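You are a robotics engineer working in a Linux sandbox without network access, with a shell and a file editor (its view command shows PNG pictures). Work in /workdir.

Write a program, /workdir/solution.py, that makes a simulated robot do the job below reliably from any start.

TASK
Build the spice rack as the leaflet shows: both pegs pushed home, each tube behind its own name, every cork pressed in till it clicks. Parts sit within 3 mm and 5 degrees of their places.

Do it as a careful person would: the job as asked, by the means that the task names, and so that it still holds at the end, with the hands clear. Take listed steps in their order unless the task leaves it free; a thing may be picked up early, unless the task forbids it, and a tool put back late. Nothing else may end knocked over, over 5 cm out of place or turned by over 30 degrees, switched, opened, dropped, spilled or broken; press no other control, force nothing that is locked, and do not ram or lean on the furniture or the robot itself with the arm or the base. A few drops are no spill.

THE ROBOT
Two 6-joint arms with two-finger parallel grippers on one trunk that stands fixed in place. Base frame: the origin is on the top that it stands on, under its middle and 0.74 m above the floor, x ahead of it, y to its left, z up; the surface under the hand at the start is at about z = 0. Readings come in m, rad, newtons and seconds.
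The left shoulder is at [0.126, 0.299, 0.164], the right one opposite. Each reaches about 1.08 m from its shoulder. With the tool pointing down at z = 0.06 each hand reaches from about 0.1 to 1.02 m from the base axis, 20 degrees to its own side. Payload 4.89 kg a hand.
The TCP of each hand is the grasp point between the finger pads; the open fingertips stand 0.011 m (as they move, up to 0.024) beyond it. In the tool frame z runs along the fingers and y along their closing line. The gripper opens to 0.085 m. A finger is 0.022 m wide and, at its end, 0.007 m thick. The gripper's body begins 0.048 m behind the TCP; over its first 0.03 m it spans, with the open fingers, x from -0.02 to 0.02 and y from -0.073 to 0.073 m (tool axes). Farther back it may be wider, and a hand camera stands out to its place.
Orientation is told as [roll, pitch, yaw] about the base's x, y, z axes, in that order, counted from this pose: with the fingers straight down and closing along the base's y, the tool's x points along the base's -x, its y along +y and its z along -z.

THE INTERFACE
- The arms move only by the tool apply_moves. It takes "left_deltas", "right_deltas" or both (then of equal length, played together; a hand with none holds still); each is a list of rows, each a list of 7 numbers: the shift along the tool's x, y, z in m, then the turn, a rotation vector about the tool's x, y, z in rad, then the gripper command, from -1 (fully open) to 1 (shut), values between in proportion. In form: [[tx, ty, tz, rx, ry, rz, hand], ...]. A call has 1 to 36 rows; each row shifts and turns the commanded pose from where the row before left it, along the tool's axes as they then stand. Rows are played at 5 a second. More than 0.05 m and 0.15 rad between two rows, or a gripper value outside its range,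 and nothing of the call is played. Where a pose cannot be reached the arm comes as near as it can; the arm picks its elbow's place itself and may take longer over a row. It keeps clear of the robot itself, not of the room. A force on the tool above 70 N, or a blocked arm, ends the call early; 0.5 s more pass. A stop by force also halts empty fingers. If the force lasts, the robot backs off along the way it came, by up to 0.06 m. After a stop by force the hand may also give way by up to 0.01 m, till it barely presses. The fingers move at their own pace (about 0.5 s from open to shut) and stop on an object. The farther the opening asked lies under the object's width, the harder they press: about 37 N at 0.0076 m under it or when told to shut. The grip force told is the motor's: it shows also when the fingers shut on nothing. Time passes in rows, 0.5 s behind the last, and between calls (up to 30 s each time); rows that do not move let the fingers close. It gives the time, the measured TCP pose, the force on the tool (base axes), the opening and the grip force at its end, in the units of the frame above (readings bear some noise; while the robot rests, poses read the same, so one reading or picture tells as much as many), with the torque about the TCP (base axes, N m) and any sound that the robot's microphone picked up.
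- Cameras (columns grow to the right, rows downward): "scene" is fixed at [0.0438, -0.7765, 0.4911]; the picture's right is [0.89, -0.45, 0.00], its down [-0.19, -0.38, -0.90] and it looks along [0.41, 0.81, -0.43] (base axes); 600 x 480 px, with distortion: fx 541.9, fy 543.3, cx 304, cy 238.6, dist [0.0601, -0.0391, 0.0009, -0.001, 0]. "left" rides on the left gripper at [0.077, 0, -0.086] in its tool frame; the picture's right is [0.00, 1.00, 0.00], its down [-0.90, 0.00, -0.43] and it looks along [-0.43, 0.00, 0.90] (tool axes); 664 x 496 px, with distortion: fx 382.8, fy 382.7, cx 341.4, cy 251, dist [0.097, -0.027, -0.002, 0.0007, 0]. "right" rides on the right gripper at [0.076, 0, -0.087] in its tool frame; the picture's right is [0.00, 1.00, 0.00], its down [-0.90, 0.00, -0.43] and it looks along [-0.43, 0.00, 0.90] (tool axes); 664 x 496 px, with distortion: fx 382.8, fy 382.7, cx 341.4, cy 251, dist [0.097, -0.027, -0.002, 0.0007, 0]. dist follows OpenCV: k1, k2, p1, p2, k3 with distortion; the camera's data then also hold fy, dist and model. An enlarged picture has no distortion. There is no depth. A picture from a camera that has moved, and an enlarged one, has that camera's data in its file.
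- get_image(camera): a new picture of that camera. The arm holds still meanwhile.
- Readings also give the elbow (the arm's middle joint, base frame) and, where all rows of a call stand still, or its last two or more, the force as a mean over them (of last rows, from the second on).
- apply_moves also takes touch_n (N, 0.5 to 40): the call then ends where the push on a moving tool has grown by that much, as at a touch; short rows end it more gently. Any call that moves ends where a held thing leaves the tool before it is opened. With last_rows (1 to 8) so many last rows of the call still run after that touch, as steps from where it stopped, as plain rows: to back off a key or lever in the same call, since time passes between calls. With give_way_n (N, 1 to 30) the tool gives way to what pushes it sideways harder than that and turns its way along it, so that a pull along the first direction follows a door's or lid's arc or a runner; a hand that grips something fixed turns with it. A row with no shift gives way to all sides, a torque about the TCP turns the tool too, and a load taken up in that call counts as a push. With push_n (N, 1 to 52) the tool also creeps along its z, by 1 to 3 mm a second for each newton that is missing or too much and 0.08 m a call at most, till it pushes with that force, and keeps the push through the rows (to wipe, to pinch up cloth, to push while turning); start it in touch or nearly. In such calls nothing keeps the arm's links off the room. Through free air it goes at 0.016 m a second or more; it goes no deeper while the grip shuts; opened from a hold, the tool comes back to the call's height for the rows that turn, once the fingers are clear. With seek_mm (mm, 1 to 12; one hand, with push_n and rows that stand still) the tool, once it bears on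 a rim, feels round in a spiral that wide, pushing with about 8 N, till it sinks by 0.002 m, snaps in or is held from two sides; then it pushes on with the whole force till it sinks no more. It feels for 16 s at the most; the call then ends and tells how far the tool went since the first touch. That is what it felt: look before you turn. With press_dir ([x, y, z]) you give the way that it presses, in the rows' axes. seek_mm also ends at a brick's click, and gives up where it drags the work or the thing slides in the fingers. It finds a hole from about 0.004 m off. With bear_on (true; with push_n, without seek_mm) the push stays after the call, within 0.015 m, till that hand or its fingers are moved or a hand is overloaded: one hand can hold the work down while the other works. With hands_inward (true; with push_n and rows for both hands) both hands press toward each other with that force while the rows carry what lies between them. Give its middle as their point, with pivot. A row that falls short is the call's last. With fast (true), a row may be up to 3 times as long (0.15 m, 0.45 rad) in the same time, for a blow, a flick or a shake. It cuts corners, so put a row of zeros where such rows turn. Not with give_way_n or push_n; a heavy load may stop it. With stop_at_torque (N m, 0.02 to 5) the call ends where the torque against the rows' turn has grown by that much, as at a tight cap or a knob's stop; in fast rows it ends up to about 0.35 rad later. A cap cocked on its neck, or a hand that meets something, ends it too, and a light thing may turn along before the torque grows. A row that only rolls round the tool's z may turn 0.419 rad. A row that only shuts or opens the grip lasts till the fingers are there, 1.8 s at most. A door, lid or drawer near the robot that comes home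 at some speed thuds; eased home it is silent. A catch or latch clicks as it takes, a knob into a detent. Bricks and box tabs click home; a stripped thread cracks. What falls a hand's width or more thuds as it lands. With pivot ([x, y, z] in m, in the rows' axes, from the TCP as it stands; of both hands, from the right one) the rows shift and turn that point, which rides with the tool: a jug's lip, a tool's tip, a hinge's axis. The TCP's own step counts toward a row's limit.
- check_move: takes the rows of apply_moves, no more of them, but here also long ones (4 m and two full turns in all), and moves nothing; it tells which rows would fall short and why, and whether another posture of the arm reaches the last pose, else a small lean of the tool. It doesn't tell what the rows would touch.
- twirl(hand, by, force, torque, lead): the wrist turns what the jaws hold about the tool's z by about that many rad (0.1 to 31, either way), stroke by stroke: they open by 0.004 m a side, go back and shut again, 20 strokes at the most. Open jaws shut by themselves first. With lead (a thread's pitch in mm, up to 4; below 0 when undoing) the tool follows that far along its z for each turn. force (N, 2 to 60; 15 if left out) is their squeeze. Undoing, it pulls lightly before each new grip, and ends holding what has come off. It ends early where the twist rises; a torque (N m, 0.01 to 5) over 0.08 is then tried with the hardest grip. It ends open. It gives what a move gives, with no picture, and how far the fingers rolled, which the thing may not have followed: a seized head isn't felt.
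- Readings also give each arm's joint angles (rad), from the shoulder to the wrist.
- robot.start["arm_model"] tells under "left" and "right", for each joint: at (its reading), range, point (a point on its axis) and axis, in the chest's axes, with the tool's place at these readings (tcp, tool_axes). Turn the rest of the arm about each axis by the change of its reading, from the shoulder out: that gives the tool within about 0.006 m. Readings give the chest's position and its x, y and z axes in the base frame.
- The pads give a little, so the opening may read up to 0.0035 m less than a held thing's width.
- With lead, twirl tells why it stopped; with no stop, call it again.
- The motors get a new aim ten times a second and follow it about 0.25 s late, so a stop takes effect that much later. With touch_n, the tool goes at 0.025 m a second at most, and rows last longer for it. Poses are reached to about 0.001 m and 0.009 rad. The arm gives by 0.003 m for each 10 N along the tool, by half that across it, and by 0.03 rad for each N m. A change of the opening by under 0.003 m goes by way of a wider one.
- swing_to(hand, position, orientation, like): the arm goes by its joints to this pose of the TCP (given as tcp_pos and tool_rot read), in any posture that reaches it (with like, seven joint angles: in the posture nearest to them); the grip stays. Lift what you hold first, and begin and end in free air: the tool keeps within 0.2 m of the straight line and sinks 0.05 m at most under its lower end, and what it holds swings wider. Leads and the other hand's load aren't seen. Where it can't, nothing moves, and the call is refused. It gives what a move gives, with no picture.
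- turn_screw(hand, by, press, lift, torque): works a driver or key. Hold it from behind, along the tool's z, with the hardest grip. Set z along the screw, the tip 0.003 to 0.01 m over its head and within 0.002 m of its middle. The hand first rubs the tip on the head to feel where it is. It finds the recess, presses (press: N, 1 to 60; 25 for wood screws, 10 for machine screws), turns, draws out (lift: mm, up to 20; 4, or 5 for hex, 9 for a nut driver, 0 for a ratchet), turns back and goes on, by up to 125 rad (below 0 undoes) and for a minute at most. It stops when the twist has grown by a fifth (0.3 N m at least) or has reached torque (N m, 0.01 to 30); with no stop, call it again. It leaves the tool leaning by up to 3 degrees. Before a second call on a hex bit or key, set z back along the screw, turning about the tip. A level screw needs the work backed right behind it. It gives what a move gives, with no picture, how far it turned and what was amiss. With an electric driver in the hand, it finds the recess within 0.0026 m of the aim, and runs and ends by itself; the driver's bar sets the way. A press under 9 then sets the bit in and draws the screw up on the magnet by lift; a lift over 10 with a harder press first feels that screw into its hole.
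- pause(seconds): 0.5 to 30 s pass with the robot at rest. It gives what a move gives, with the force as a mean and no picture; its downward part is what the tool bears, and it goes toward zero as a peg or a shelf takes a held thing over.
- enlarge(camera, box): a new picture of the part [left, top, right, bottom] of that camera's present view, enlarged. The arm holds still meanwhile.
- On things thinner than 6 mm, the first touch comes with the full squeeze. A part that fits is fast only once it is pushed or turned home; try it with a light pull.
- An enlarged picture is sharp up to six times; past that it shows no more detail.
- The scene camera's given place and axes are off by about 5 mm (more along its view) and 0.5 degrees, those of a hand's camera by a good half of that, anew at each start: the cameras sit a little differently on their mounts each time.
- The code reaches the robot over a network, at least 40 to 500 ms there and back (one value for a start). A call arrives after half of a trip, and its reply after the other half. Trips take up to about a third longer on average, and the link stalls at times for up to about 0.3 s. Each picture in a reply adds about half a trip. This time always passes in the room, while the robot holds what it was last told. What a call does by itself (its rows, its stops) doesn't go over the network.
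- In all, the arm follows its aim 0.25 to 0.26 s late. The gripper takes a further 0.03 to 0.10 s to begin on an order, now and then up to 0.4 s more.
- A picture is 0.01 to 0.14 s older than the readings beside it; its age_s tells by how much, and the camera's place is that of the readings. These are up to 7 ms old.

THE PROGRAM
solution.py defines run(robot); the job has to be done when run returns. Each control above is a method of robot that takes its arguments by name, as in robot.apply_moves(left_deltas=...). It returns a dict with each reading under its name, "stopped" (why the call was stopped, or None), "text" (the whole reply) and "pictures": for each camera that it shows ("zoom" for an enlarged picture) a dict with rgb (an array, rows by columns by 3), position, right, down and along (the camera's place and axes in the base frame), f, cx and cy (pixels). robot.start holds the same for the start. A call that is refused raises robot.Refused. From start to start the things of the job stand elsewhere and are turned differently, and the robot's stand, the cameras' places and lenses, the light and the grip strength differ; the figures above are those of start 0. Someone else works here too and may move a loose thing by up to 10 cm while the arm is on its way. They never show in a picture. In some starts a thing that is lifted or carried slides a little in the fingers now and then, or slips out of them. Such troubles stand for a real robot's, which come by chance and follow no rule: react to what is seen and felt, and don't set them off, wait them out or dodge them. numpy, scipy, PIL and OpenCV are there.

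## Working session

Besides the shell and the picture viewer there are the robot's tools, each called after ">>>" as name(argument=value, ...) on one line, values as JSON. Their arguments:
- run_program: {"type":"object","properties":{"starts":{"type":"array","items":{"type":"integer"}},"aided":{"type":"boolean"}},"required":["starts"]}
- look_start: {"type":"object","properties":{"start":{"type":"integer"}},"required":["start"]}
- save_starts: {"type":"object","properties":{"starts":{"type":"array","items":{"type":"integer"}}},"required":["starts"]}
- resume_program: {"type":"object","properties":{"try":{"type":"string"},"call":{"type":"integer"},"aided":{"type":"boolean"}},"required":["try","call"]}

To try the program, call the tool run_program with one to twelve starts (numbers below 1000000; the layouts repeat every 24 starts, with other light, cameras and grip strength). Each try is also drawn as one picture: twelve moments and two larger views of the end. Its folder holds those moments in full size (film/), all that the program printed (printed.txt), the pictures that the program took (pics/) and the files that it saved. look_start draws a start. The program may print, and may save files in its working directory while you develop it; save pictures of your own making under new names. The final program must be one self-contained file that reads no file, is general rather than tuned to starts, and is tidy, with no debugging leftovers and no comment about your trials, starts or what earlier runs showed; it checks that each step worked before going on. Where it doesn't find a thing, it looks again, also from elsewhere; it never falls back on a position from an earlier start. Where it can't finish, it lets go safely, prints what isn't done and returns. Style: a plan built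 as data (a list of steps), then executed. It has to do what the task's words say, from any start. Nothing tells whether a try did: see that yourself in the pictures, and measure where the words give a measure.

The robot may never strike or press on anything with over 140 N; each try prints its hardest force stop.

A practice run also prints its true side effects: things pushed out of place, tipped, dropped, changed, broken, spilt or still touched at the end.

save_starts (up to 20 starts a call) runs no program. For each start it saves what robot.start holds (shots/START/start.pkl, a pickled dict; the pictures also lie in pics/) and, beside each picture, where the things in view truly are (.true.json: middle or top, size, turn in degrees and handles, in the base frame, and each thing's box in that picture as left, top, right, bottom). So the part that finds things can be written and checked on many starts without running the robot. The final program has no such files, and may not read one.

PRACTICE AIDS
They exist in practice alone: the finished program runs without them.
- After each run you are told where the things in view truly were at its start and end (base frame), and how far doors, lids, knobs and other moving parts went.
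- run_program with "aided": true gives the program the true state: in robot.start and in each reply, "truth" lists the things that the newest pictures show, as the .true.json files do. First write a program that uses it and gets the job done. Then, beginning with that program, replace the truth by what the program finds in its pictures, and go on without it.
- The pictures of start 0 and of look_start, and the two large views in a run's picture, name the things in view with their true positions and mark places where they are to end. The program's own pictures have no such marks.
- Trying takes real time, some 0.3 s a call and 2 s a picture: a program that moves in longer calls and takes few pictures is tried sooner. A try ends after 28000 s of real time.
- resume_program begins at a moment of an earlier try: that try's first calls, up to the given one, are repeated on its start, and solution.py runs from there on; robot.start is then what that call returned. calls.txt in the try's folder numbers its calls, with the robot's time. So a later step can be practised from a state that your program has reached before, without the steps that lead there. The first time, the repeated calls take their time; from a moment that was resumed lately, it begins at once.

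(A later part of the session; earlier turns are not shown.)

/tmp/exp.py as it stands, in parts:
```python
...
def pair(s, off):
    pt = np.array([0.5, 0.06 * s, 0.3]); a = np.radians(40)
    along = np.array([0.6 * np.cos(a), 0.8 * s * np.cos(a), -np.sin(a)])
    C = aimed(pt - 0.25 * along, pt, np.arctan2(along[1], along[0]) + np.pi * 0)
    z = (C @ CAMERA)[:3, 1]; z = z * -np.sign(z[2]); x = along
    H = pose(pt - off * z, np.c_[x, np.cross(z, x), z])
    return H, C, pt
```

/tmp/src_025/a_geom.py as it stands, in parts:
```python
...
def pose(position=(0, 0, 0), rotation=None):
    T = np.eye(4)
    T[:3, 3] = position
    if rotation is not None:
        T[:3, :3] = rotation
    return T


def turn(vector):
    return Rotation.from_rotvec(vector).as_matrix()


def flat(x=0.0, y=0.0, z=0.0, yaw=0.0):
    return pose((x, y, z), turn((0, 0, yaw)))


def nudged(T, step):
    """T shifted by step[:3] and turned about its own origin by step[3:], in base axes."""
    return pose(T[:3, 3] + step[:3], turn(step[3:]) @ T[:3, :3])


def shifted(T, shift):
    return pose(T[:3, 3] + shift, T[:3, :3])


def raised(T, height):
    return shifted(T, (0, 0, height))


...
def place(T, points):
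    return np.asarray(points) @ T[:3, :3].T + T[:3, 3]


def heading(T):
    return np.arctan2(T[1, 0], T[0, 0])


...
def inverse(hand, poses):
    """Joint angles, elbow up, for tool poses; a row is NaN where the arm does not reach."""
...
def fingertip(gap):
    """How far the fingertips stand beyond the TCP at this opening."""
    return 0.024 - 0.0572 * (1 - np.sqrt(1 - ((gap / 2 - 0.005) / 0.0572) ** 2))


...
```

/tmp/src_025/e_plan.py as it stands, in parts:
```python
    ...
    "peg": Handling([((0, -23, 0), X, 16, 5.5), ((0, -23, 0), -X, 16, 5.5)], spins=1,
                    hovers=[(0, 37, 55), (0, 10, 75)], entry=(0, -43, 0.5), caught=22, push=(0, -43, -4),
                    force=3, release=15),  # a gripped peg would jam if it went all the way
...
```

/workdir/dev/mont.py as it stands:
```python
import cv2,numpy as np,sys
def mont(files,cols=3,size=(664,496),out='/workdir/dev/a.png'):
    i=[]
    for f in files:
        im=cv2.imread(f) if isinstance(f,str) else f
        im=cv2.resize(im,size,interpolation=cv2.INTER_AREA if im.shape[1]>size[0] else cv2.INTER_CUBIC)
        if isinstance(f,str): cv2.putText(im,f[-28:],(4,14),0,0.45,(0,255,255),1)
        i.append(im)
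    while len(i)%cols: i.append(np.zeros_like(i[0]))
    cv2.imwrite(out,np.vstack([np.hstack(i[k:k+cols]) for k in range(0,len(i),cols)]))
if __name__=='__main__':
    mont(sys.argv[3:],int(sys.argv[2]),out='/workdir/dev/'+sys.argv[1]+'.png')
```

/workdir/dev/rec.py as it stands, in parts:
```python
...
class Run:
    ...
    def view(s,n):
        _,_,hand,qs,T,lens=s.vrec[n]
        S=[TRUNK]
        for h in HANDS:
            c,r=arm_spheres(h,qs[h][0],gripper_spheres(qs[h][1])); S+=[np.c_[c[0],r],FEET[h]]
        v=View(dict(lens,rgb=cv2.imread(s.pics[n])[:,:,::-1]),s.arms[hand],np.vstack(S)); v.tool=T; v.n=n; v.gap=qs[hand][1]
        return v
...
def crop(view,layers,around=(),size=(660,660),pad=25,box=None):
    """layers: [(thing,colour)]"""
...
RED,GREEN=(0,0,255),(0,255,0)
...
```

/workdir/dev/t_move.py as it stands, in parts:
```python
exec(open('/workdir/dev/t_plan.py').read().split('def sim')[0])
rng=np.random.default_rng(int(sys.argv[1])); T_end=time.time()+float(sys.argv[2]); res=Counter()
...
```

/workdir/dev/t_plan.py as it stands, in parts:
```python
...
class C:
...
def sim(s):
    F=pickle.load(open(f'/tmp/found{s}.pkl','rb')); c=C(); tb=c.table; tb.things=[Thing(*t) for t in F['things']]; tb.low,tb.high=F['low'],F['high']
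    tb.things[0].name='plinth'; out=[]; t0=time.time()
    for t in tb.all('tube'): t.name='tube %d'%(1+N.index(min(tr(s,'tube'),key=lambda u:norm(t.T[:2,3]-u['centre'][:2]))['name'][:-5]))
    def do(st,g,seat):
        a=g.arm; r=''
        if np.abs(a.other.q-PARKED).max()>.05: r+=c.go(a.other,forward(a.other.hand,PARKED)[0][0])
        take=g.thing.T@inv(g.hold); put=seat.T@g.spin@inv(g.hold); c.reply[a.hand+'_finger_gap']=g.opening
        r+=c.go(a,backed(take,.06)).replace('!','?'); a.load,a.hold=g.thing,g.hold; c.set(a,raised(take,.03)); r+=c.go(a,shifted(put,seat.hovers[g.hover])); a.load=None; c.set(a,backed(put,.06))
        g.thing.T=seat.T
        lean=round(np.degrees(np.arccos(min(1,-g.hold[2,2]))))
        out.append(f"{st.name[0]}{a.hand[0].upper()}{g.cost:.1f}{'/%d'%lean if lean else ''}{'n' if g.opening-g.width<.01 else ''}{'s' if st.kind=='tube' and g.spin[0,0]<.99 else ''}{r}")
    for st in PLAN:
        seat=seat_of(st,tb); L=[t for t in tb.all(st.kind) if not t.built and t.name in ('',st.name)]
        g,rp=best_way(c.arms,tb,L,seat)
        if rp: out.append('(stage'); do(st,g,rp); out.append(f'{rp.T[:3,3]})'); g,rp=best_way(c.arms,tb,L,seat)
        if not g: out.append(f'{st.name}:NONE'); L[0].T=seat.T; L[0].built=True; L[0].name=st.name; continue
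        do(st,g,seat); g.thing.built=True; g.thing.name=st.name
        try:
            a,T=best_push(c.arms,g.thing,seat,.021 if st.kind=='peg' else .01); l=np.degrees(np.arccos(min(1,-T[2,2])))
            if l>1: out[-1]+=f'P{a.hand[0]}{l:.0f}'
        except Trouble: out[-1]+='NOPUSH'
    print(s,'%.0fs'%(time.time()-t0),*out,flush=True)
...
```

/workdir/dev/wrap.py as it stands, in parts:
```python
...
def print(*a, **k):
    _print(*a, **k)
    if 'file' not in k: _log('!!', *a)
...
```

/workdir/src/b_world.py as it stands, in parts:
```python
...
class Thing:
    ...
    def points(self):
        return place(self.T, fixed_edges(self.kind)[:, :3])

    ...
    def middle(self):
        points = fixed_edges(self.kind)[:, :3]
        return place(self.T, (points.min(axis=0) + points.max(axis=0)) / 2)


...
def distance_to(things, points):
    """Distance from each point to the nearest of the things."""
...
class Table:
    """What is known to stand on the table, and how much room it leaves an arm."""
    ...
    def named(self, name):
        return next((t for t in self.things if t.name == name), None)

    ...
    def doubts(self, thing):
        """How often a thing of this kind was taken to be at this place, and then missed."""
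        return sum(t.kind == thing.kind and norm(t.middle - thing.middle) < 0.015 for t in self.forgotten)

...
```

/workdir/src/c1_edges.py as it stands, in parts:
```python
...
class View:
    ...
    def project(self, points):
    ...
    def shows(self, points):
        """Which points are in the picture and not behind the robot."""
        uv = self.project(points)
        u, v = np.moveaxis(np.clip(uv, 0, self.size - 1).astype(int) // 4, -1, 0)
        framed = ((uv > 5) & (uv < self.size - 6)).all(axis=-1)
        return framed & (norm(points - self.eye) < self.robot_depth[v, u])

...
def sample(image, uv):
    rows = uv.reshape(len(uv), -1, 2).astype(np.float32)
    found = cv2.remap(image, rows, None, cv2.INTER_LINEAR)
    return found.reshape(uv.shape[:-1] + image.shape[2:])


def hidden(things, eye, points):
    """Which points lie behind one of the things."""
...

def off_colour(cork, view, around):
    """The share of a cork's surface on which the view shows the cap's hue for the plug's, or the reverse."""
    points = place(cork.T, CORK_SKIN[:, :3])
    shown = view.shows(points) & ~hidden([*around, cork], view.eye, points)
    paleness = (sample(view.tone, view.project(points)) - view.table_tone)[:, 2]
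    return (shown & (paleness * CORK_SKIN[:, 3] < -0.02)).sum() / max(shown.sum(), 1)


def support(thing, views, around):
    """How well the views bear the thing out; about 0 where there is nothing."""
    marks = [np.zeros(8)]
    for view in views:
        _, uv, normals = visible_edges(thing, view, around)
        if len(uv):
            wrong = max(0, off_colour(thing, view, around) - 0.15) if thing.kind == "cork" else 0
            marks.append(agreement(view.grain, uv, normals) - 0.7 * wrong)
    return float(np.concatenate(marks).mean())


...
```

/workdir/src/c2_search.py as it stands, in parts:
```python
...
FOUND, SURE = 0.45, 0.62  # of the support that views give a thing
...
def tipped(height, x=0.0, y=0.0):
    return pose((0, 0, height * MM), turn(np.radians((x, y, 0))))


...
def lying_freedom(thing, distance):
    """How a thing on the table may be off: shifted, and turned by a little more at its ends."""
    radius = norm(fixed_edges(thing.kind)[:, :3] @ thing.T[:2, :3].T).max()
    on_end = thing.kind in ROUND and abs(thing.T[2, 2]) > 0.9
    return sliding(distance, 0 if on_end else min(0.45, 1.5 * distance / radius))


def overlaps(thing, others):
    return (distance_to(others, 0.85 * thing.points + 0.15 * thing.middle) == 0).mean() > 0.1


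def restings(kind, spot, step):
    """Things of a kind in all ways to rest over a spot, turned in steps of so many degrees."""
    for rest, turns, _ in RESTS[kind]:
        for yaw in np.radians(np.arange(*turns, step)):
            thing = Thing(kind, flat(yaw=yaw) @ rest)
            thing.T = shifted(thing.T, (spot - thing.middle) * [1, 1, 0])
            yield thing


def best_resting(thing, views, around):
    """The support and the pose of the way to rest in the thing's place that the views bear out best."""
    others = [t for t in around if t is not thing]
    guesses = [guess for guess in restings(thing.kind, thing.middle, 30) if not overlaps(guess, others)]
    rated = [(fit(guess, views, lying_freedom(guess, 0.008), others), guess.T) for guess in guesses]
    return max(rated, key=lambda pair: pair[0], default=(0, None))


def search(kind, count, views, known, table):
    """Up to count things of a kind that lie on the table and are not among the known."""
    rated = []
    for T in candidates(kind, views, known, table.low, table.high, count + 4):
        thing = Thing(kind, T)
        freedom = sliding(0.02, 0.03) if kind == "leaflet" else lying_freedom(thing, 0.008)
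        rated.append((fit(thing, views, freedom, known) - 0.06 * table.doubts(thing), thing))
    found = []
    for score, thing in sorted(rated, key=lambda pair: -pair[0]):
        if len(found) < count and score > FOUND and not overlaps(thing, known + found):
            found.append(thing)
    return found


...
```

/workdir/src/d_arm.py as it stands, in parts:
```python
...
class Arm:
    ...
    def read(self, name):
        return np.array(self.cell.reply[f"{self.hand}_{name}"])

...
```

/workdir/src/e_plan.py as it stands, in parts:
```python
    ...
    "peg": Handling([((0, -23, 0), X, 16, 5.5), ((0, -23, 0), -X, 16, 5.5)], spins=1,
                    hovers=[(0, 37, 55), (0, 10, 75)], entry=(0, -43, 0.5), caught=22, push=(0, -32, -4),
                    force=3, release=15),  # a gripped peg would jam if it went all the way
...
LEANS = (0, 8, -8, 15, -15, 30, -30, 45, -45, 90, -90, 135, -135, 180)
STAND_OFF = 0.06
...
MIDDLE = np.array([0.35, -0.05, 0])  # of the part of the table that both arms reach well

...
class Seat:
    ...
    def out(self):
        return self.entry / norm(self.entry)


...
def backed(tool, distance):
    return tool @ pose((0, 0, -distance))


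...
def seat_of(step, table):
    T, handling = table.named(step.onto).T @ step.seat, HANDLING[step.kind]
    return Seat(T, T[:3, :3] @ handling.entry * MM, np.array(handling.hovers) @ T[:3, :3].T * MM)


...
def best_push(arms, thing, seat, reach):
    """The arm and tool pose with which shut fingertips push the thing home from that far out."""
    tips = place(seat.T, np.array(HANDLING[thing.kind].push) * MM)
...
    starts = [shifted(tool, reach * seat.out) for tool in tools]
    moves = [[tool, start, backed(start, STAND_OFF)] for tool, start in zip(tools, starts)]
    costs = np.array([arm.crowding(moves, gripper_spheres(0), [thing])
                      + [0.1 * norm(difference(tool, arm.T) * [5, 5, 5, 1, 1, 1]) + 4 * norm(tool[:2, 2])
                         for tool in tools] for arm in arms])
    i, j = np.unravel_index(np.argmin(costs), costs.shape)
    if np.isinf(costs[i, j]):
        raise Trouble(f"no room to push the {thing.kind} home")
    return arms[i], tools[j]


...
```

```bash
cd /workdir; python3 - <<'E'
def edit(p,*pairs):
    s=open(p).read()
    for a,b in pairs:
        assert s.count(a)==1,(p,a,s.count(a))
        s=s.replace(a,b)
    open(p,'w').write(s)
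edit('src/e_plan.py',
('''    tools = [backed(nudged(flat(*tips, heading(seat.T) + yaw) @ DOWN, np.r_[0, 0, 0, angle * seat.out]), fingertip(0))
             for yaw, angle in product(np.radians([90, 270]), np.radians(np.arange(-90, 90, 15)))]
    tools = [tool for tool in tools if tool[2, 2] < -0.6]
''','''    yaws = heading(seat.T) + np.radians([90, 270] if thing.kind == "peg" else np.arange(0, 360, 30))
    tools = [flat(*tips, yaw) @ DOWN @ pose(rotation=turn(lean * X))
             for yaw, lean in product(yaws, np.radians([0, 8, -8, 15, -15, 30, -30]))]
    tools = [shifted(backed(T, fingertip(0)), np.abs(seat.out @ T[:3, :2]) @ SHUT_TIPS * seat.out) for T in tools]
'''),
('push=(0, -43, -4)','push=(0, -32, -4)'),
('''STAND_OFF = 0.06
''','''STAND_OFF = 0.06
SHUT_TIPS = np.array([11, 7]) * MM  # half the width and half the thickness of the shut fingertips
'''))
s=open('dev/t_plan.py').read().replace("if l>1: out[-1]+=f'P{a.hand[0]}{l:.0f}'","if l>1: out[-1]+=f'P{a.hand[0]}{l:.0f}'"); open('dev/t_plan.py','w').write(s)
E
export OMP_NUM_THREADS=1; (python3 dev/t_plan.py 13 18 20 > /tmp/a.txt 2>&1 &  python3 dev/t_plan.py 21 35 26 9 > /tmp/b.txt 2>&1; wait); cat /tmp/a.txt /tmp/b.txt | cut -c1-250; grep -n "peg 2" -A12 runs/025_start133/log.txt | cut -c1-190 | grep -v "fit " | head -40
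```

```text
13 12s uR0.1 uR1.6/15Pr15 rR0.4 pR0.5 pR1.3/8 tL0.7v tL0.2 tL0.1 tL0.2 tL0.7/8 tL0.8/8 tL1.4/15vPl8 cL0.2 cL0.2 cL0.2 cL0.2 cR0.8 cR0.4 cR1.4/8Pr8
18 12s uL0.1 uR0.7 rR0.3 pR0.8 pL1.2 tL0.4 tL0.3 tL0.3 tL0.3 tL0.8/8 tR0.9v tR0.7 cR0.2 cR0.2 cR0.2 cR0.3 cR1.3/8 cL1.4/8 cL2.9/15
20 13s uL0.2 uR1.3/8 rR0.2 pR0.5 pR0.6 tR0.5 tL0.8 tL0.3 tL0.9/8 tL0.9/8 tR0.9v tR0.6 cR0.2 cR0.2 cR0.2 cR0.2 cR0.3 cR1.4/8 cR3.7/30
21 12s uR0.1 (stage uR3.3/135 [ 0.24 -0.11  0.02]) uL4.6/45v rL0.3 pR1.1 pR1.3/8 tL0.8 tL0.2 tL0.3 tL0.3 tL0.3 tL0.3 tL0.2 cL0.2 cL0.3 cL0.2 cL0.3 cL0.4 cL1.1 cL1.9/15
35 10s uL0.0 uR1.9/8 rR0.3 pR0.6 pR0.9 tR0.3 tL0.7 tL0.2 tL0.2 tL0.2 tL0.2 tL0.2 cL0.2 cL0.2 cL0.2 cL0.3 cR0.7 cR1.0/8 cL1.5v
26 10s uR0.1 uR0.3 rR0.3 pR0.6 pR0.7 tR0.2 tR0.7/8 tR0.7/8 tL0.7 tL0.2 tL0.2 tL0.2 cL0.2 cL0.2 cL0.2 cR0.7 cR0.2 cR0.3 cL2.0/15
9 9s uL0.2v uL1.3/8 rL0.3 pL0.8 pL0.9 tL0.4 tL0.3 tL0.4 tL0.3 tL0.3 tL0.3 tL0.2 cL0.2 cL0.2 cL0.2 cL0.2 cL0.2 cL0.3 cL0.4
129:== peg 2 call 188 t=312
130-pick peg  at [515.1 -45.3   8. ] right cost 2.5 lean 8 call 190
132:!! peg 2: no room to grip the peg that way
133-pick peg  at [516.1 -44.3   8. ] left cost 2.3 lean 0 call 196
135-   call 199 t=340 left pick F=[-0.1 -0.6 -0.1] gap=0.0226
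136-   call 201 t=343 left pick F=[-0.2 -0.6  0.2] gap=0.0158
142-   HOLD peg v37 [  0.   -1.6   0.2   1.8 -10.1  -7.6]
143-   call 206 t=350 left lead_in F=[ 0.5  0.3 -0.1] gap=0.0158
144-   call 211 t=356 left lead_in F=[-0.3 -0.3 -0.3] gap=0.0158
--
161:!! peg 2: stopped 37 mm short of its seat
162-   call 233 t=399 right put_in F=[-0.4  0.1  0.6] gap=0.0158
168-   HOLD peg v40 [ -0.3  -0.5   0.4   0.7 -14.1  -0.5]
171-   call 238 t=407 right lead_in F=[-0.8 -1.   0.5] gap=0.0158
172-   call 243 t=414 right lead_in F=[0.1 0.2 0.4] gap=0.0158
173-   short 14.9
--
181:!! peg 2: no room to push the peg home
187-   out 14.7
188-   pushed None
189:!! peg 2: no room to push the peg home
195-   out 14.8
196-   pushed None
197:!! peg 2: no room to push the peg home
203-   out 14.8
204-   pushed None
205:!! peg 2: no room to push the peg home
211-   out 14.8
212-   pushed None
213:!! peg 2: no room to push the peg home
219-   out 14.8
220-   pushed None
221:!! peg 2: no room to push the peg home
227-   out 14.8
228-   pushed None
229:!! peg 2: no room to push the peg home
235-   out 14.8
236-   pushed None
237:!! peg 2: no room to push the peg home
238:!! FAILED peg 2
```

```bash
cd /workdir; grep -n "check \|^==\|^pick\|!!" runs/025_start133/log.txt | sed -n 1,60p | cut -c1-210; cat > /tmp/m.py <<'E'
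import sys; sys.path.insert(0,'/workdir/dev')
exec(open('/workdir/dev/t_plan.py').read().split('def sim')[0])
from rec import Run
R=Run('025_start133')
st=[s for s in R.states if s[1]=='tube 1'][0]
c=C(); tb=c.table; tb.things=[Thing(*t) for t in st[3]]; tb.low,tb.high=st[5],st[6]
step=PLAN[4]; seat=seat_of(step,tb); print(seat.T[:3,3],np.degrees(heading(seat.T)))
for reach in (.01,.021,.03):
    try: a,T=best_push(c.arms,tb.named('peg 2'),seat,reach); print(a.hand,T[:3,3],T[:3,2],inverse(a.hand,T))
    except Trouble as e: print(e)
E
python3 /tmp/m.py
```

```text
4:== upright 1 call 56 t=77
5:pick upright  at [ 217.4 -102.6   50.5] left cost 0.2 lean 0 call 58
16:!! upright 1: stopped 12 mm short of its seat
29:== upright 2 call 87 t=150
30:pick upright  at [ 354.2 -180.1   50.5] left cost 1.7 lean 8 call 89
48:!! upright 2: stopped 11 mm short of its seat
61:== rail call 119 t=201
62:pick rail  at [398.4  49.    7. ] left cost 0.4 lean 0 call 121
79:== peg 1 call 139 t=234
80:pick peg  at [ 487.1 -142.4    8. ] left cost 0.6 lean 0 call 141
84:!! INJECT peg 1 row 9/22 at [474. -46. 187.]
86:!! peg 1: the peg slipped out of the fingers
99:pick peg  at [474.5 -19.3   8. ] right cost 0.6 lean 0 call 163
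129:== peg 2 call 188 t=312
130:pick peg  at [515.1 -45.3   8. ] right cost 2.5 lean 8 call 190
132:!! peg 2: no room to grip the peg that way
133:pick peg  at [516.1 -44.3   8. ] left cost 2.3 lean 0 call 196
146:pick peg  at [ 380. -100.    8.] right cost 2.5 lean 8 call 217
161:!! peg 2: stopped 37 mm short of its seat
181:!! peg 2: no room to push the peg home
189:!! peg 2: no room to push the peg home
197:!! peg 2: no room to push the peg home
205:!! peg 2: no room to push the peg home
213:!! peg 2: no room to push the peg home
221:!! peg 2: no room to push the peg home
229:!! peg 2: no room to push the peg home
237:!! peg 2: no room to push the peg home
238:!! FAILED peg 2
239:== tube 1 call 261 t=430
240:pick tube tube 1 at [345.8 372.1  74.7] left cost 0.7 lean 0 call 266
255:== tube 2 call 284 t=477
256:pick tube tube 2 at [409.7 376.8  74.7] left cost 0.2 lean 0 call 286
260:!! INJECT tube 2 row 20/24 at [238. 125. 282.]
262:!! tube 2: the tube slipped out of the fingers
290:== tube 3 call 312 t=525
291:pick tube tube 3 at [365.8 423.4  74.7] left cost 0.1 lean 0 call 314
306:== tube 4 call 332 t=560
307:pick tube tube 4 at [429.6 428.2  74.7] left cost 0.2 lean 0 call 334
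322:== tube 5 call 352 t=596
323:pick tube tube 5 at [384.2 473.1  74.7] left cost 0.7 lean 8 call 354
344:== tube 6 call 372 t=632
345:pick tube tube 6 at [327.  321.7  74.7] left cost 0.8 lean 8 call 374
360:== tube 7 call 392 t=670
361:pick tube tube 7 at [390.8 326.5  74.7] left cost 1.5 lean 15 call 394
383:== cork 1 call 412 t=709
384:pick cork  at [317.9 -30.9  12.5] left cost 0.2 lean 0 call 414
403:== cork 2 call 432 t=737
404:pick cork  at [ 136.5 -167.3   12.5] left cost 0.2 lean 0 call 434
423:== cork 3 call 450 t=763
424:pick cork  at [218.2  25.1  12.5] left cost 0.2 lean 0 call 452
428:!! INJECT cork 3 row 11/14 at [197. 123. 231.]
429:!! cork 3: the cork slipped out of the fingers
435:pick cork  at [ 277.3 -201.    12.5] left cost 0.2 lean 0 call 472
449:!! cork 3: stopped 36 mm short of its seat
461:!! cork 3: stopped 36 mm short of its seat
473:!! cork 3: stopped 35 mm short of its seat
475:!! cork 3: it does not go in
485:pick cork  at [ 251.7 -325.8   12.5] left cost 0.2 lean 0 call 510
499:!! cork 3: stopped 36 mm short of its seat
511:!! cork 3: stopped 36 mm short of its seat
[0.   0.12 0.09] -176.5750581394312
right [0.   0.17 0.11] [-0.14 -0.01 -0.99] [[1.38 0.34 1.79 2.09 1.44 2.89]]
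right [0.   0.17 0.11] [-0.14 -0.01 -0.99] [[ 1.38  0.34  1.79  2.09  1.44 -0.25]]
right [0.   0.17 0.11] [-0.14 -0.01 -0.99] [[ 1.38  0.34  1.79  2.09  1.44 -0.25]]
```

```bash
cd /workdir; python3 - <<'E'
def edit(p,*pairs):
    s=open(p).read()
    for a,b in pairs:
        assert s.count(a)==1,(p,a,s.count(a))
        s=s.replace(a,b)
    open(p,'w').write(s)
edit('src/c2_search.py',
('''    """Things of a kind in all ways to rest over a spot, turned in steps of so many degrees."""''','''    """Things of a kind in all ways to rest on a spot, turned in steps of so many degrees."""'''),
('''            thing.T = shifted(thing.T, (spot - thing.middle) * [1, 1, 0])''','''            thing.T = shifted(thing.T, spot - thing.middle * [1, 1, 0])'''),
('''def best_resting(thing, views, around):
    """The support and the pose of the way to rest in the thing's place that the views bear out best."""
    others = [t for t in around if t is not thing]
    guesses = [guess for guess in restings(thing.kind, thing.middle, 30) if not overlaps(guess, others)]
    rated = [(fit(guess, views, lying_freedom(guess, 0.008), others), guess.T) for guess in guesses]
    return max(rated, key=lambda pair: pair[0], default=(0, None))
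''','''def best_resting(kind, spots, views, known):
    """Of all ways for a kind to rest on one of the spots, the support and the thing of the best."""
    guesses = [guess for spot in spots for guess in restings(kind, spot, 30) if not overlaps(guess, known)]
    rated = [(fit(guess, views, lying_freedom(guess, 0.008), known), guess) for guess in guesses]
    return max(rated, key=lambda pair: pair[0], default=(0, None))


def perched(kind, views, table):
    """A small thing that has fallen onto another near to where it was last seen, or None."""
    columns = np.mgrid[-0.15:0.15:0.014, -0.15:0.15:0.014, 0.16:-0.01:-2 * MM].reshape(3, -1, 85).T
    columns = np.moveaxis(columns, 0, 1) + table.last_seen * [1, 1, 0]
    landed = (distance_to(table.things, columns) < 4 * MM) | (columns[..., 2] < 0)
    spots = raised(np.eye(4), -3 * MM)[:3, 3] + columns[np.arange(len(columns)), landed.argmax(axis=1)]
    spots = spots[spots[:, 2] > 0.01]
    score, thing = best_resting(kind, spots, views, table.things)
    print(len(spots), score, thing.middle, thing.T[:3, 2])
    return thing if score - 0.06 * table.doubts(thing) > SURE else None
'''))
E
cat > /tmp/m.py <<'E'
import sys,time; sys.path.insert(0,'/workdir/dev')
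from rec import *
def case(r,name,ns,at):
    R=Run(r); st=[s for s in R.states if s[1]==name][0]; tb=Table(); tb.things=[Thing(*t) for t in st[3]]; tb.last_seen=np.array(at)
    V=[R.view(n) for n in ns]; t0=time.time(); th=perched('cork',V,tb); print(r,time.time()-t0,flush=True); return V,tb
V,tb=case('025_start133','cork 3',(80,81,82),(.197,.123,.2))
mont([v.rgb[:,:,::-1].astype(np.uint8) for v in V],3)
E
timeout 550 python3 /tmp/m.py
```

```text
149 0.5197766442333468 [0.16 0.12 0.16] [0. 0. 1.]
025_start133 297.7545337677002
```

View /workdir/dev/a.png

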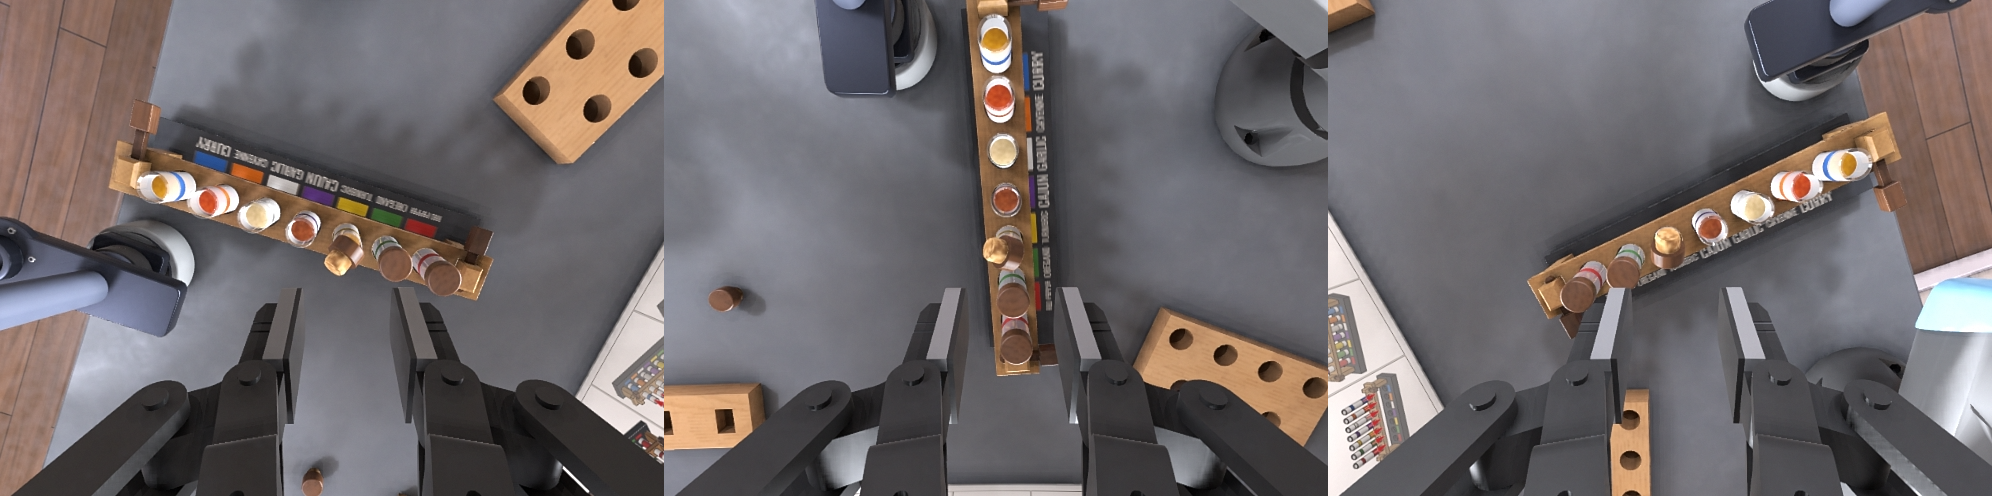

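```bash
cd /workdir; python3 - <<'E'
p='src/c2_search.py'; s=open(p).read()
a=s.index('def best_resting(kind, spots'); b=s.index('def search(kind')
s=s[:a]+'''def best_resting(thing, views, around):
    """The support and the pose of the way to rest in the thing's place that the views bear out best."""
    others, spot = [t for t in around if t is not thing], np.r_[thing.middle[:2], thing.points[:, 2].min()]
    guesses = [guess for guess in restings(thing.kind, spot * [1, 1, spot[2] > 0.004], 30) if not overlaps(guess, others)]
    rated = [(fit(guess, views, lying_freedom(guess, 0.008), others), guess.T) for guess in guesses]
    return max(rated, key=lambda pair: pair[0], default=(0, None))


def cork_on(tube, views, known):
    """The support and the cork for the likeliest way in which one has fallen onto a tube's mouth."""
    freedom, rated = np.diag([0.005, 0.005, 0.005, 0.2, 0.2, 0.2]), []
    for tilt, yaw in product(range(20, 181, 32), np.radians(np.arange(0, 360, 30))):
        cork = Thing("cork", flat(yaw=yaw) @ tipped(0, x=tilt))
        cork.T = shifted(cork.T, place(tube.T, (0, 0, 0.14)) - cork.middle)
        rated.append((fit(cork, views, freedom, known), cork))
    cork = max(rated, key=lambda pair: pair[0])[1]
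    return fit(cork, views, freedom, known), cork


'''+s[b:]
open(p,'w').write(s)
E
cat > /tmp/m.py <<'E'
import sys,time; sys.path.insert(0,'/workdir/dev')
from rec import *
ims=[]
def case(r,name,ns):
    R=Run(r); st=[s for s in R.states if s[1]==name][0]; K=[Thing(*t) for t in st[3]]
    V=[R.view(n) for n in ns]; t0=time.time()
    for t in K:
        if t.kind=='tube' and t.built and int(t.name[-1])>=int(name[-1]):
            s,c=cork_on(t,V,K); print(r,t.name,round(s,2),(c.middle-place(t.T,(0,0,.13)))*1e3,round(np.degrees(np.arccos(c.T[2,2]))),round(time.time()-t0),flush=True)
            if s>.55: ims.extend(crop(v,[(c,GREEN)],K,(330,330)) for v in V)
case('025_start133','cork 3',(80,81,82))
case('025_start128','cork 4',(76,77,78))
mont(ims,6,(330,330))
E
timeout 550 python3 /tmp/m.py; grep -n "INJECT cork 4" -A22 runs/025_start133/log.txt | grep "take_stock\|follow" | tail -2 | cut -c1-100
```

```text
025_start133 tube 5 0.5 [ 0.71  0.22 -1.87] 175 5
025_start133 tube 4 0.63 [ 0.53  0.94 -2.11] 13 10
025_start133 tube 3 0.57 [-1.45 -5.82 12.28] 122 16
025_start133 tube 7 0.56 [ 1.1   0.46 -4.14] 172 21
025_start133 tube 6 0.5 [5.39 5.67 0.68] 17 26
025_start128 tube 5 0.41 [ 3.72  1.19 -6.42] 170 6
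025_start128 tube 4 0.61 [ 1.57  2.86 -2.92] 19 12
025_start128 tube 7 0.49 [-1.38  5.63  3.98] 150 18
025_start128 tube 6 0.48 [0.39 3.58 4.46] 14 24
803-   fit follow_rack rail v[123, 124, 125] s=0.80 d=[-0.1 -0.7 -0.  -0.1  0.   0.5]
815-   fit follow_rack rail v[127] s=0.83 d=[ 0.5  0.1  0.   0.  -0.  -0.9]
```

View /workdir/dev/a.png

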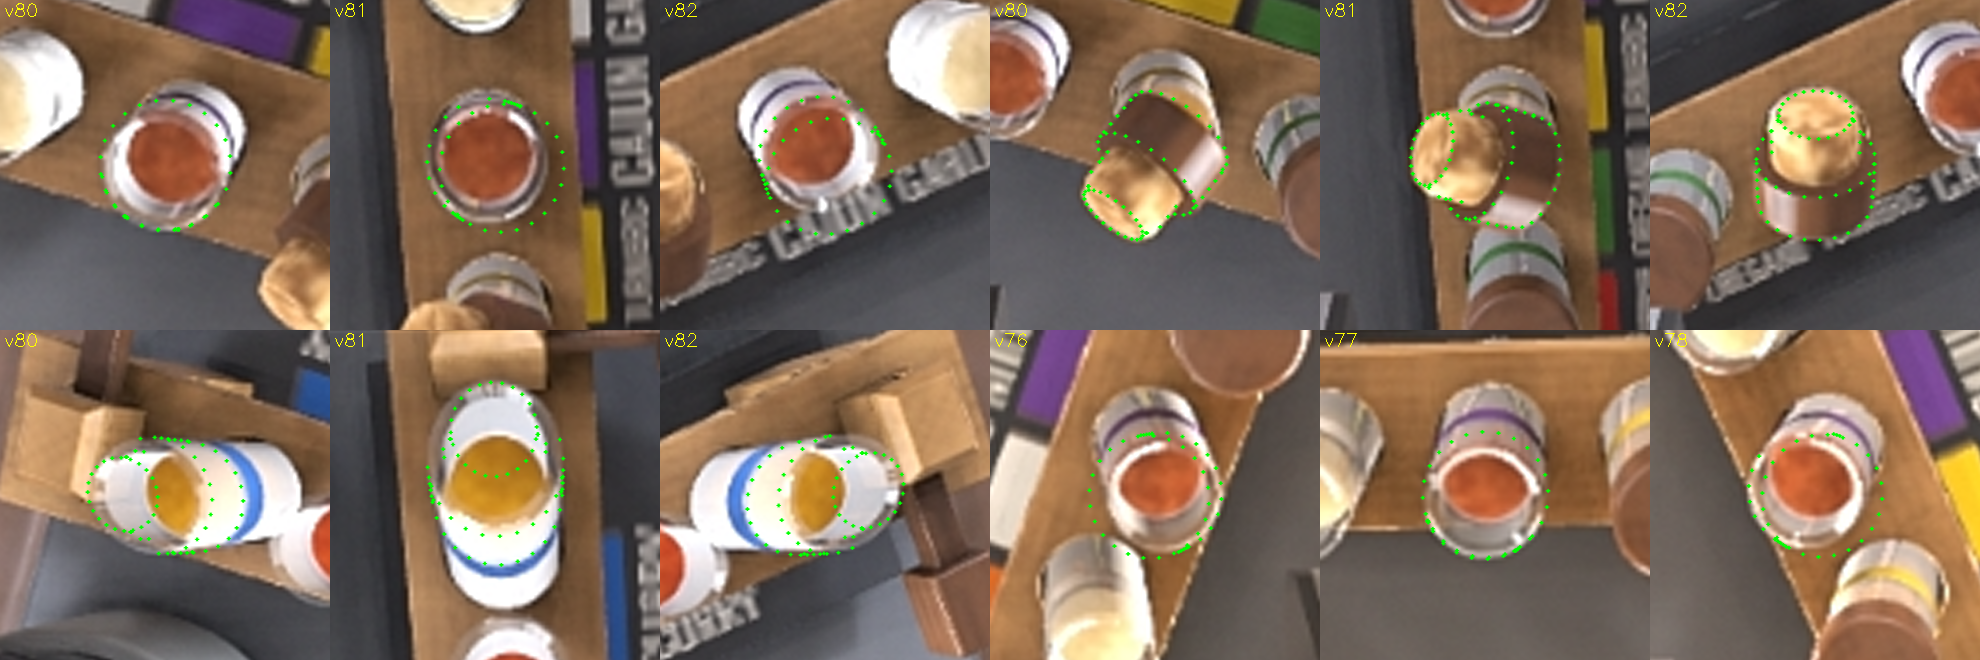

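```bash
cd /workdir; python3 - <<'E'
p='src/c1_edges.py'; s=open(p).read()
a=s.index('def off_colour'); b=s.index('def support(')
s=s[:a]+'''def off_colour(cork, view, around):
    """The share of a cork's surface that the view does not show brown, or with cap and plug mixed up."""
    points = place(cork.T, CORK_SKIN[:, :3])
    shown = view.shows(points) & ~hidden([*around, cork], view.eye, points)
    _, brown, pale = (sample(view.tone, view.project(points)) - view.table_tone).T
    return (shown & ((brown < 0.12) | (pale * CORK_SKIN[:, 3] < -0.02))).sum() / max(shown.sum(), 1)


'''+s[b:]
open(p,'w').write(s)
E
cat > /tmp/t2.py <<'E'
import sys; sys.path.insert(0,'/workdir/dev')
from rec import *
for d in sorted(glob.glob('runs/02[45]*'))[int(sys.argv[1])::2]:
    R=Run(d[5:]); seen=set(); out={}
    for f in R.fits:
        if f[2]=='cork' and len(f[5])==1 and (f[5][0],f[1]) not in seen and f[9]>.45:
            seen.add((f[5][0],f[1]))
            if len(out.get(f[1],[]))<8: out.setdefault(f[1],[]).append((f[5][0],off_colour(Thing('cork',f[4]),R.view(f[5][0]),[Thing(k,T) for k,T in f[8]])))
    print(d[5:],' ; '.join(f"{k[-4:]} "+' '.join(f'{m*100:.0f}' for n,m in v) for k,v in out.items()),flush=True)
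E
export OMP_NUM_THREADS=1; (python3 /tmp/t2.py 0 > /tmp/a.txt & python3 /tmp/t2.py 1 > /tmp/b.txt; wait); cat /tmp/a.txt /tmp/b.txt; python3 /tmp/m.py
```

```text
024_start121 pick 0 0 0 0 0 0 0 4 ; hold 0 3 0 0 0 3 9 3 ; _out 0 0 0 3 0 0 0
024_start134 pick 0 0 0 0 0 0 ; hold 6 3 9 0 ; _out 0 0 0 3
024_start139 
025_start123 part 0 0 0 93 83 87 77 83 ; hold 62 10 75 84 81 81 84 86 ; _out 0 0 77 84 84 90 84 87
025_start125 part 0 0 0 0 0 0 0 0 ; hold 0 0 0 3 0 0 11 12 ; _out 0 0 0 0 0 0 0
025_start128 part 0 3 0 0 3 0 80 80 ; hold 0 0 3 0 87 84 87 79 ; _out 3 0 0 3 0 0 3
025_start130 part 0 0 3 0 0 0 0 3 ; hold 19 55 9 6 6 12 75 ; _out 0 0 0 0 0 0 17
025_start132 part 0 0 0 0 0 0 0 0 ; hold 3 0 0 0 ; _out 0 0 0 0
024_start126 pick 0 0 0 0 0 0 9 ; hold 38 6 0 0 0 3 15 ; _out 0 0 0 0 0 0 0
024_start136 pick 0 0 3 0 3 3 0 ; hold 6 6 3 12 9 6 3 ; _out 0 0 0 0 0 0 0
024_start141 pick 0 0 0 0 0 0 0 ; hold 0 0 0 3 0 0 0 ; _out 0 0 0 0 0 0 0
025_start124 part 0 0 0 0 87 0 0 6 ; hold 3 3 0 0 0 0 6 0 ; _out 0 0 0 0 0
025_start127 part 0 0 0 0 0 0 0 0 ; hold 0 3 0 0 0 4 0 7 ; _out 0 0 0 0 0 0 3
025_start129 part 0 0 0 3 0 0 0 0 ; hold 12 3 0 12 0 3 ; _out 0 0 0 0 0 0
025_start131 part 0 0 0 0 0 0 0 0 ; hold 3 3 6 0 3 0 3 ; _out 0 0 0 3 0 0 0
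025_start133 part 3 0 0 0 0 0 0 0 ; hold 0 0 0 0 0 0 3 0 ; _out 0 0 81 81 81 80 84 77
025_start133 tube 5 0.36 [ 0.71  0.22 -1.87] 175 5
025_start133 tube 4 0.57 [ 0.53  0.94 -2.11] 13 10
025_start133 tube 3 0.57 [-1.45 -5.82 12.28] 122 15
025_start133 tube 7 0.38 [ 1.36  0.31 -2.99] 152 20
025_start133 tube 6 0.38 [5.39 5.67 0.68] 17 25
025_start128 tube 5 0.32 [ 2.26  1.36 -3.86] 147 6
025_start128 tube 4 0.55 [ 1.57  2.86 -2.92] 19 11
025_start128 tube 7 0.38 [-1.38  5.63  3.98] 150 17
025_start128 tube 6 0.57 [-0.53  4.09 -9.22] 15 23
```

```bash
cd /workdir; python3 - <<'E'
p='src/c1_edges.py'; s=open(p).read()
s=s.replace('''    _, brown, pale = (sample(view.tone, view.project(points)) - view.table_tone).T
    return (shown & ((brown < 0.12) | (pale * CORK_SKIN[:, 3] < -0.02))).sum() / max(shown.sum(), 1)
''','''    light, red, pale = (sample(view.tone, view.project(points)) - view.table_tone).T
    wrong = (red < 0.12) & (light > 0) | (red > 1.05) | (pale * CORK_SKIN[:, 3] < -0.02)
    return (shown & wrong).sum() / max(shown.sum(), 1)
''')
open(p,'w').write(s)
E
export OMP_NUM_THREADS=1; (python3 /tmp/t2.py 0 > /tmp/a.txt & python3 /tmp/t2.py 1 > /tmp/b.txt; wait); cat /tmp/a.txt /tmp/b.txt | sed 's/ 0//g'; python3 /tmp/m.py
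```

```text
024_start121 pick ; hold 3 3 9 ; _out 3
024_start134 pick ; hold 3 6 ; _out 3
024_start139 
025_start123 part 80 83 87 77 83 ; hold 3 72 84 81 81 84 86 ; _out 77 84 84 90 84 87
025_start125 part ; hold 3 9 ; _out
025_start128 part 3 80 80 ; hold 3 84 84 84 79 ; _out 3 3 3
025_start130 part 3 ; hold 10 3 3 3 72 ; _out 13
025_start132 part ; hold 3 ; _out
024_start126 pick 9 ; hold 6 9 ; _out
024_start136 pick ; hold 3 3 3 6 3 ; _out
024_start141 pick ; hold 3 ; _out
025_start124 part 87 6 ; hold 6 ; _out
025_start127 part ; hold 4 7 ; _out
025_start129 part 3 ; hold ; _out
025_start131 part ; hold 6 ; _out 3
025_start133 part 3 ; hold ; _out 81 81 81 80 84 77
025_start133 tube 5 0.4 [ 1.44  1.54 -2.68] 157 5
025_start133 tube 4 0.44 [ 0.53  0.94 -2.11] 13 11
025_start133 tube 3 0.57 [-1.45 -5.82 12.28] 122 17
025_start133 tube 7 0.19 [ 1.1   0.46 -4.14] 172 22
025_start133 tube 6 0.13 [5.39 5.67 0.68] 17 28
025_start128 tube 5 0.37 [ 2.26  1.36 -3.86] 147 6
025_start128 tube 4 0.38 [ 1.57  2.86 -2.92] 19 12
025_start128 tube 7 0.25 [-1.38  5.63  3.98] 150 19
025_start128 tube 6 0.26 [0.39 3.58 4.46] 14 25
```

```bash
cd /workdir; cat > /tmp/m.py <<'E'
import sys; sys.path.insert(0,'/workdir/dev')
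from rec import *
R=Run('025_start130'); seen=set(); ims=[]
for f in R.fits:
    if f[2]=='cork' and f[1]=='measure_hold' and f[5][0] not in seen:
        seen.add(f[5][0]); v=R.view(f[5][0]); c=Thing('cork',f[4]); K=[Thing(k,T) for k,T in f[8]]; m=off_colour(c,v,K)
        if m>.09:
            P=place(c.T,CORK_SKIN[:,:3]); sh=v.shows(P)&~hidden(K+[c],v.eye,P)
            print(v.n,m,f[9],np.median((sample(v.tone,v.project(P))-v.table_tone)[sh],axis=0),v.table_tone,np.median(sample(v.rgb,v.project(P))[sh],axis=0)); ims.append(v.rgb[:,:,::-1].astype(np.uint8))
mont(ims,len(ims),(664,496))
E
python3 /tmp/m.py
```

```text
66 0.0967741935483871 0.6580503569151822 [-0.13  0.13 -0.02] [ 4.75 -0.02 -0.02] [96.91 86.56 85.59]
95 0.7222222222222222 0.5425672359259242 [ 0.21  0.1  -0.01] [ 4.53  0.09 -0.02] [116.03 100.97  92.74]
```

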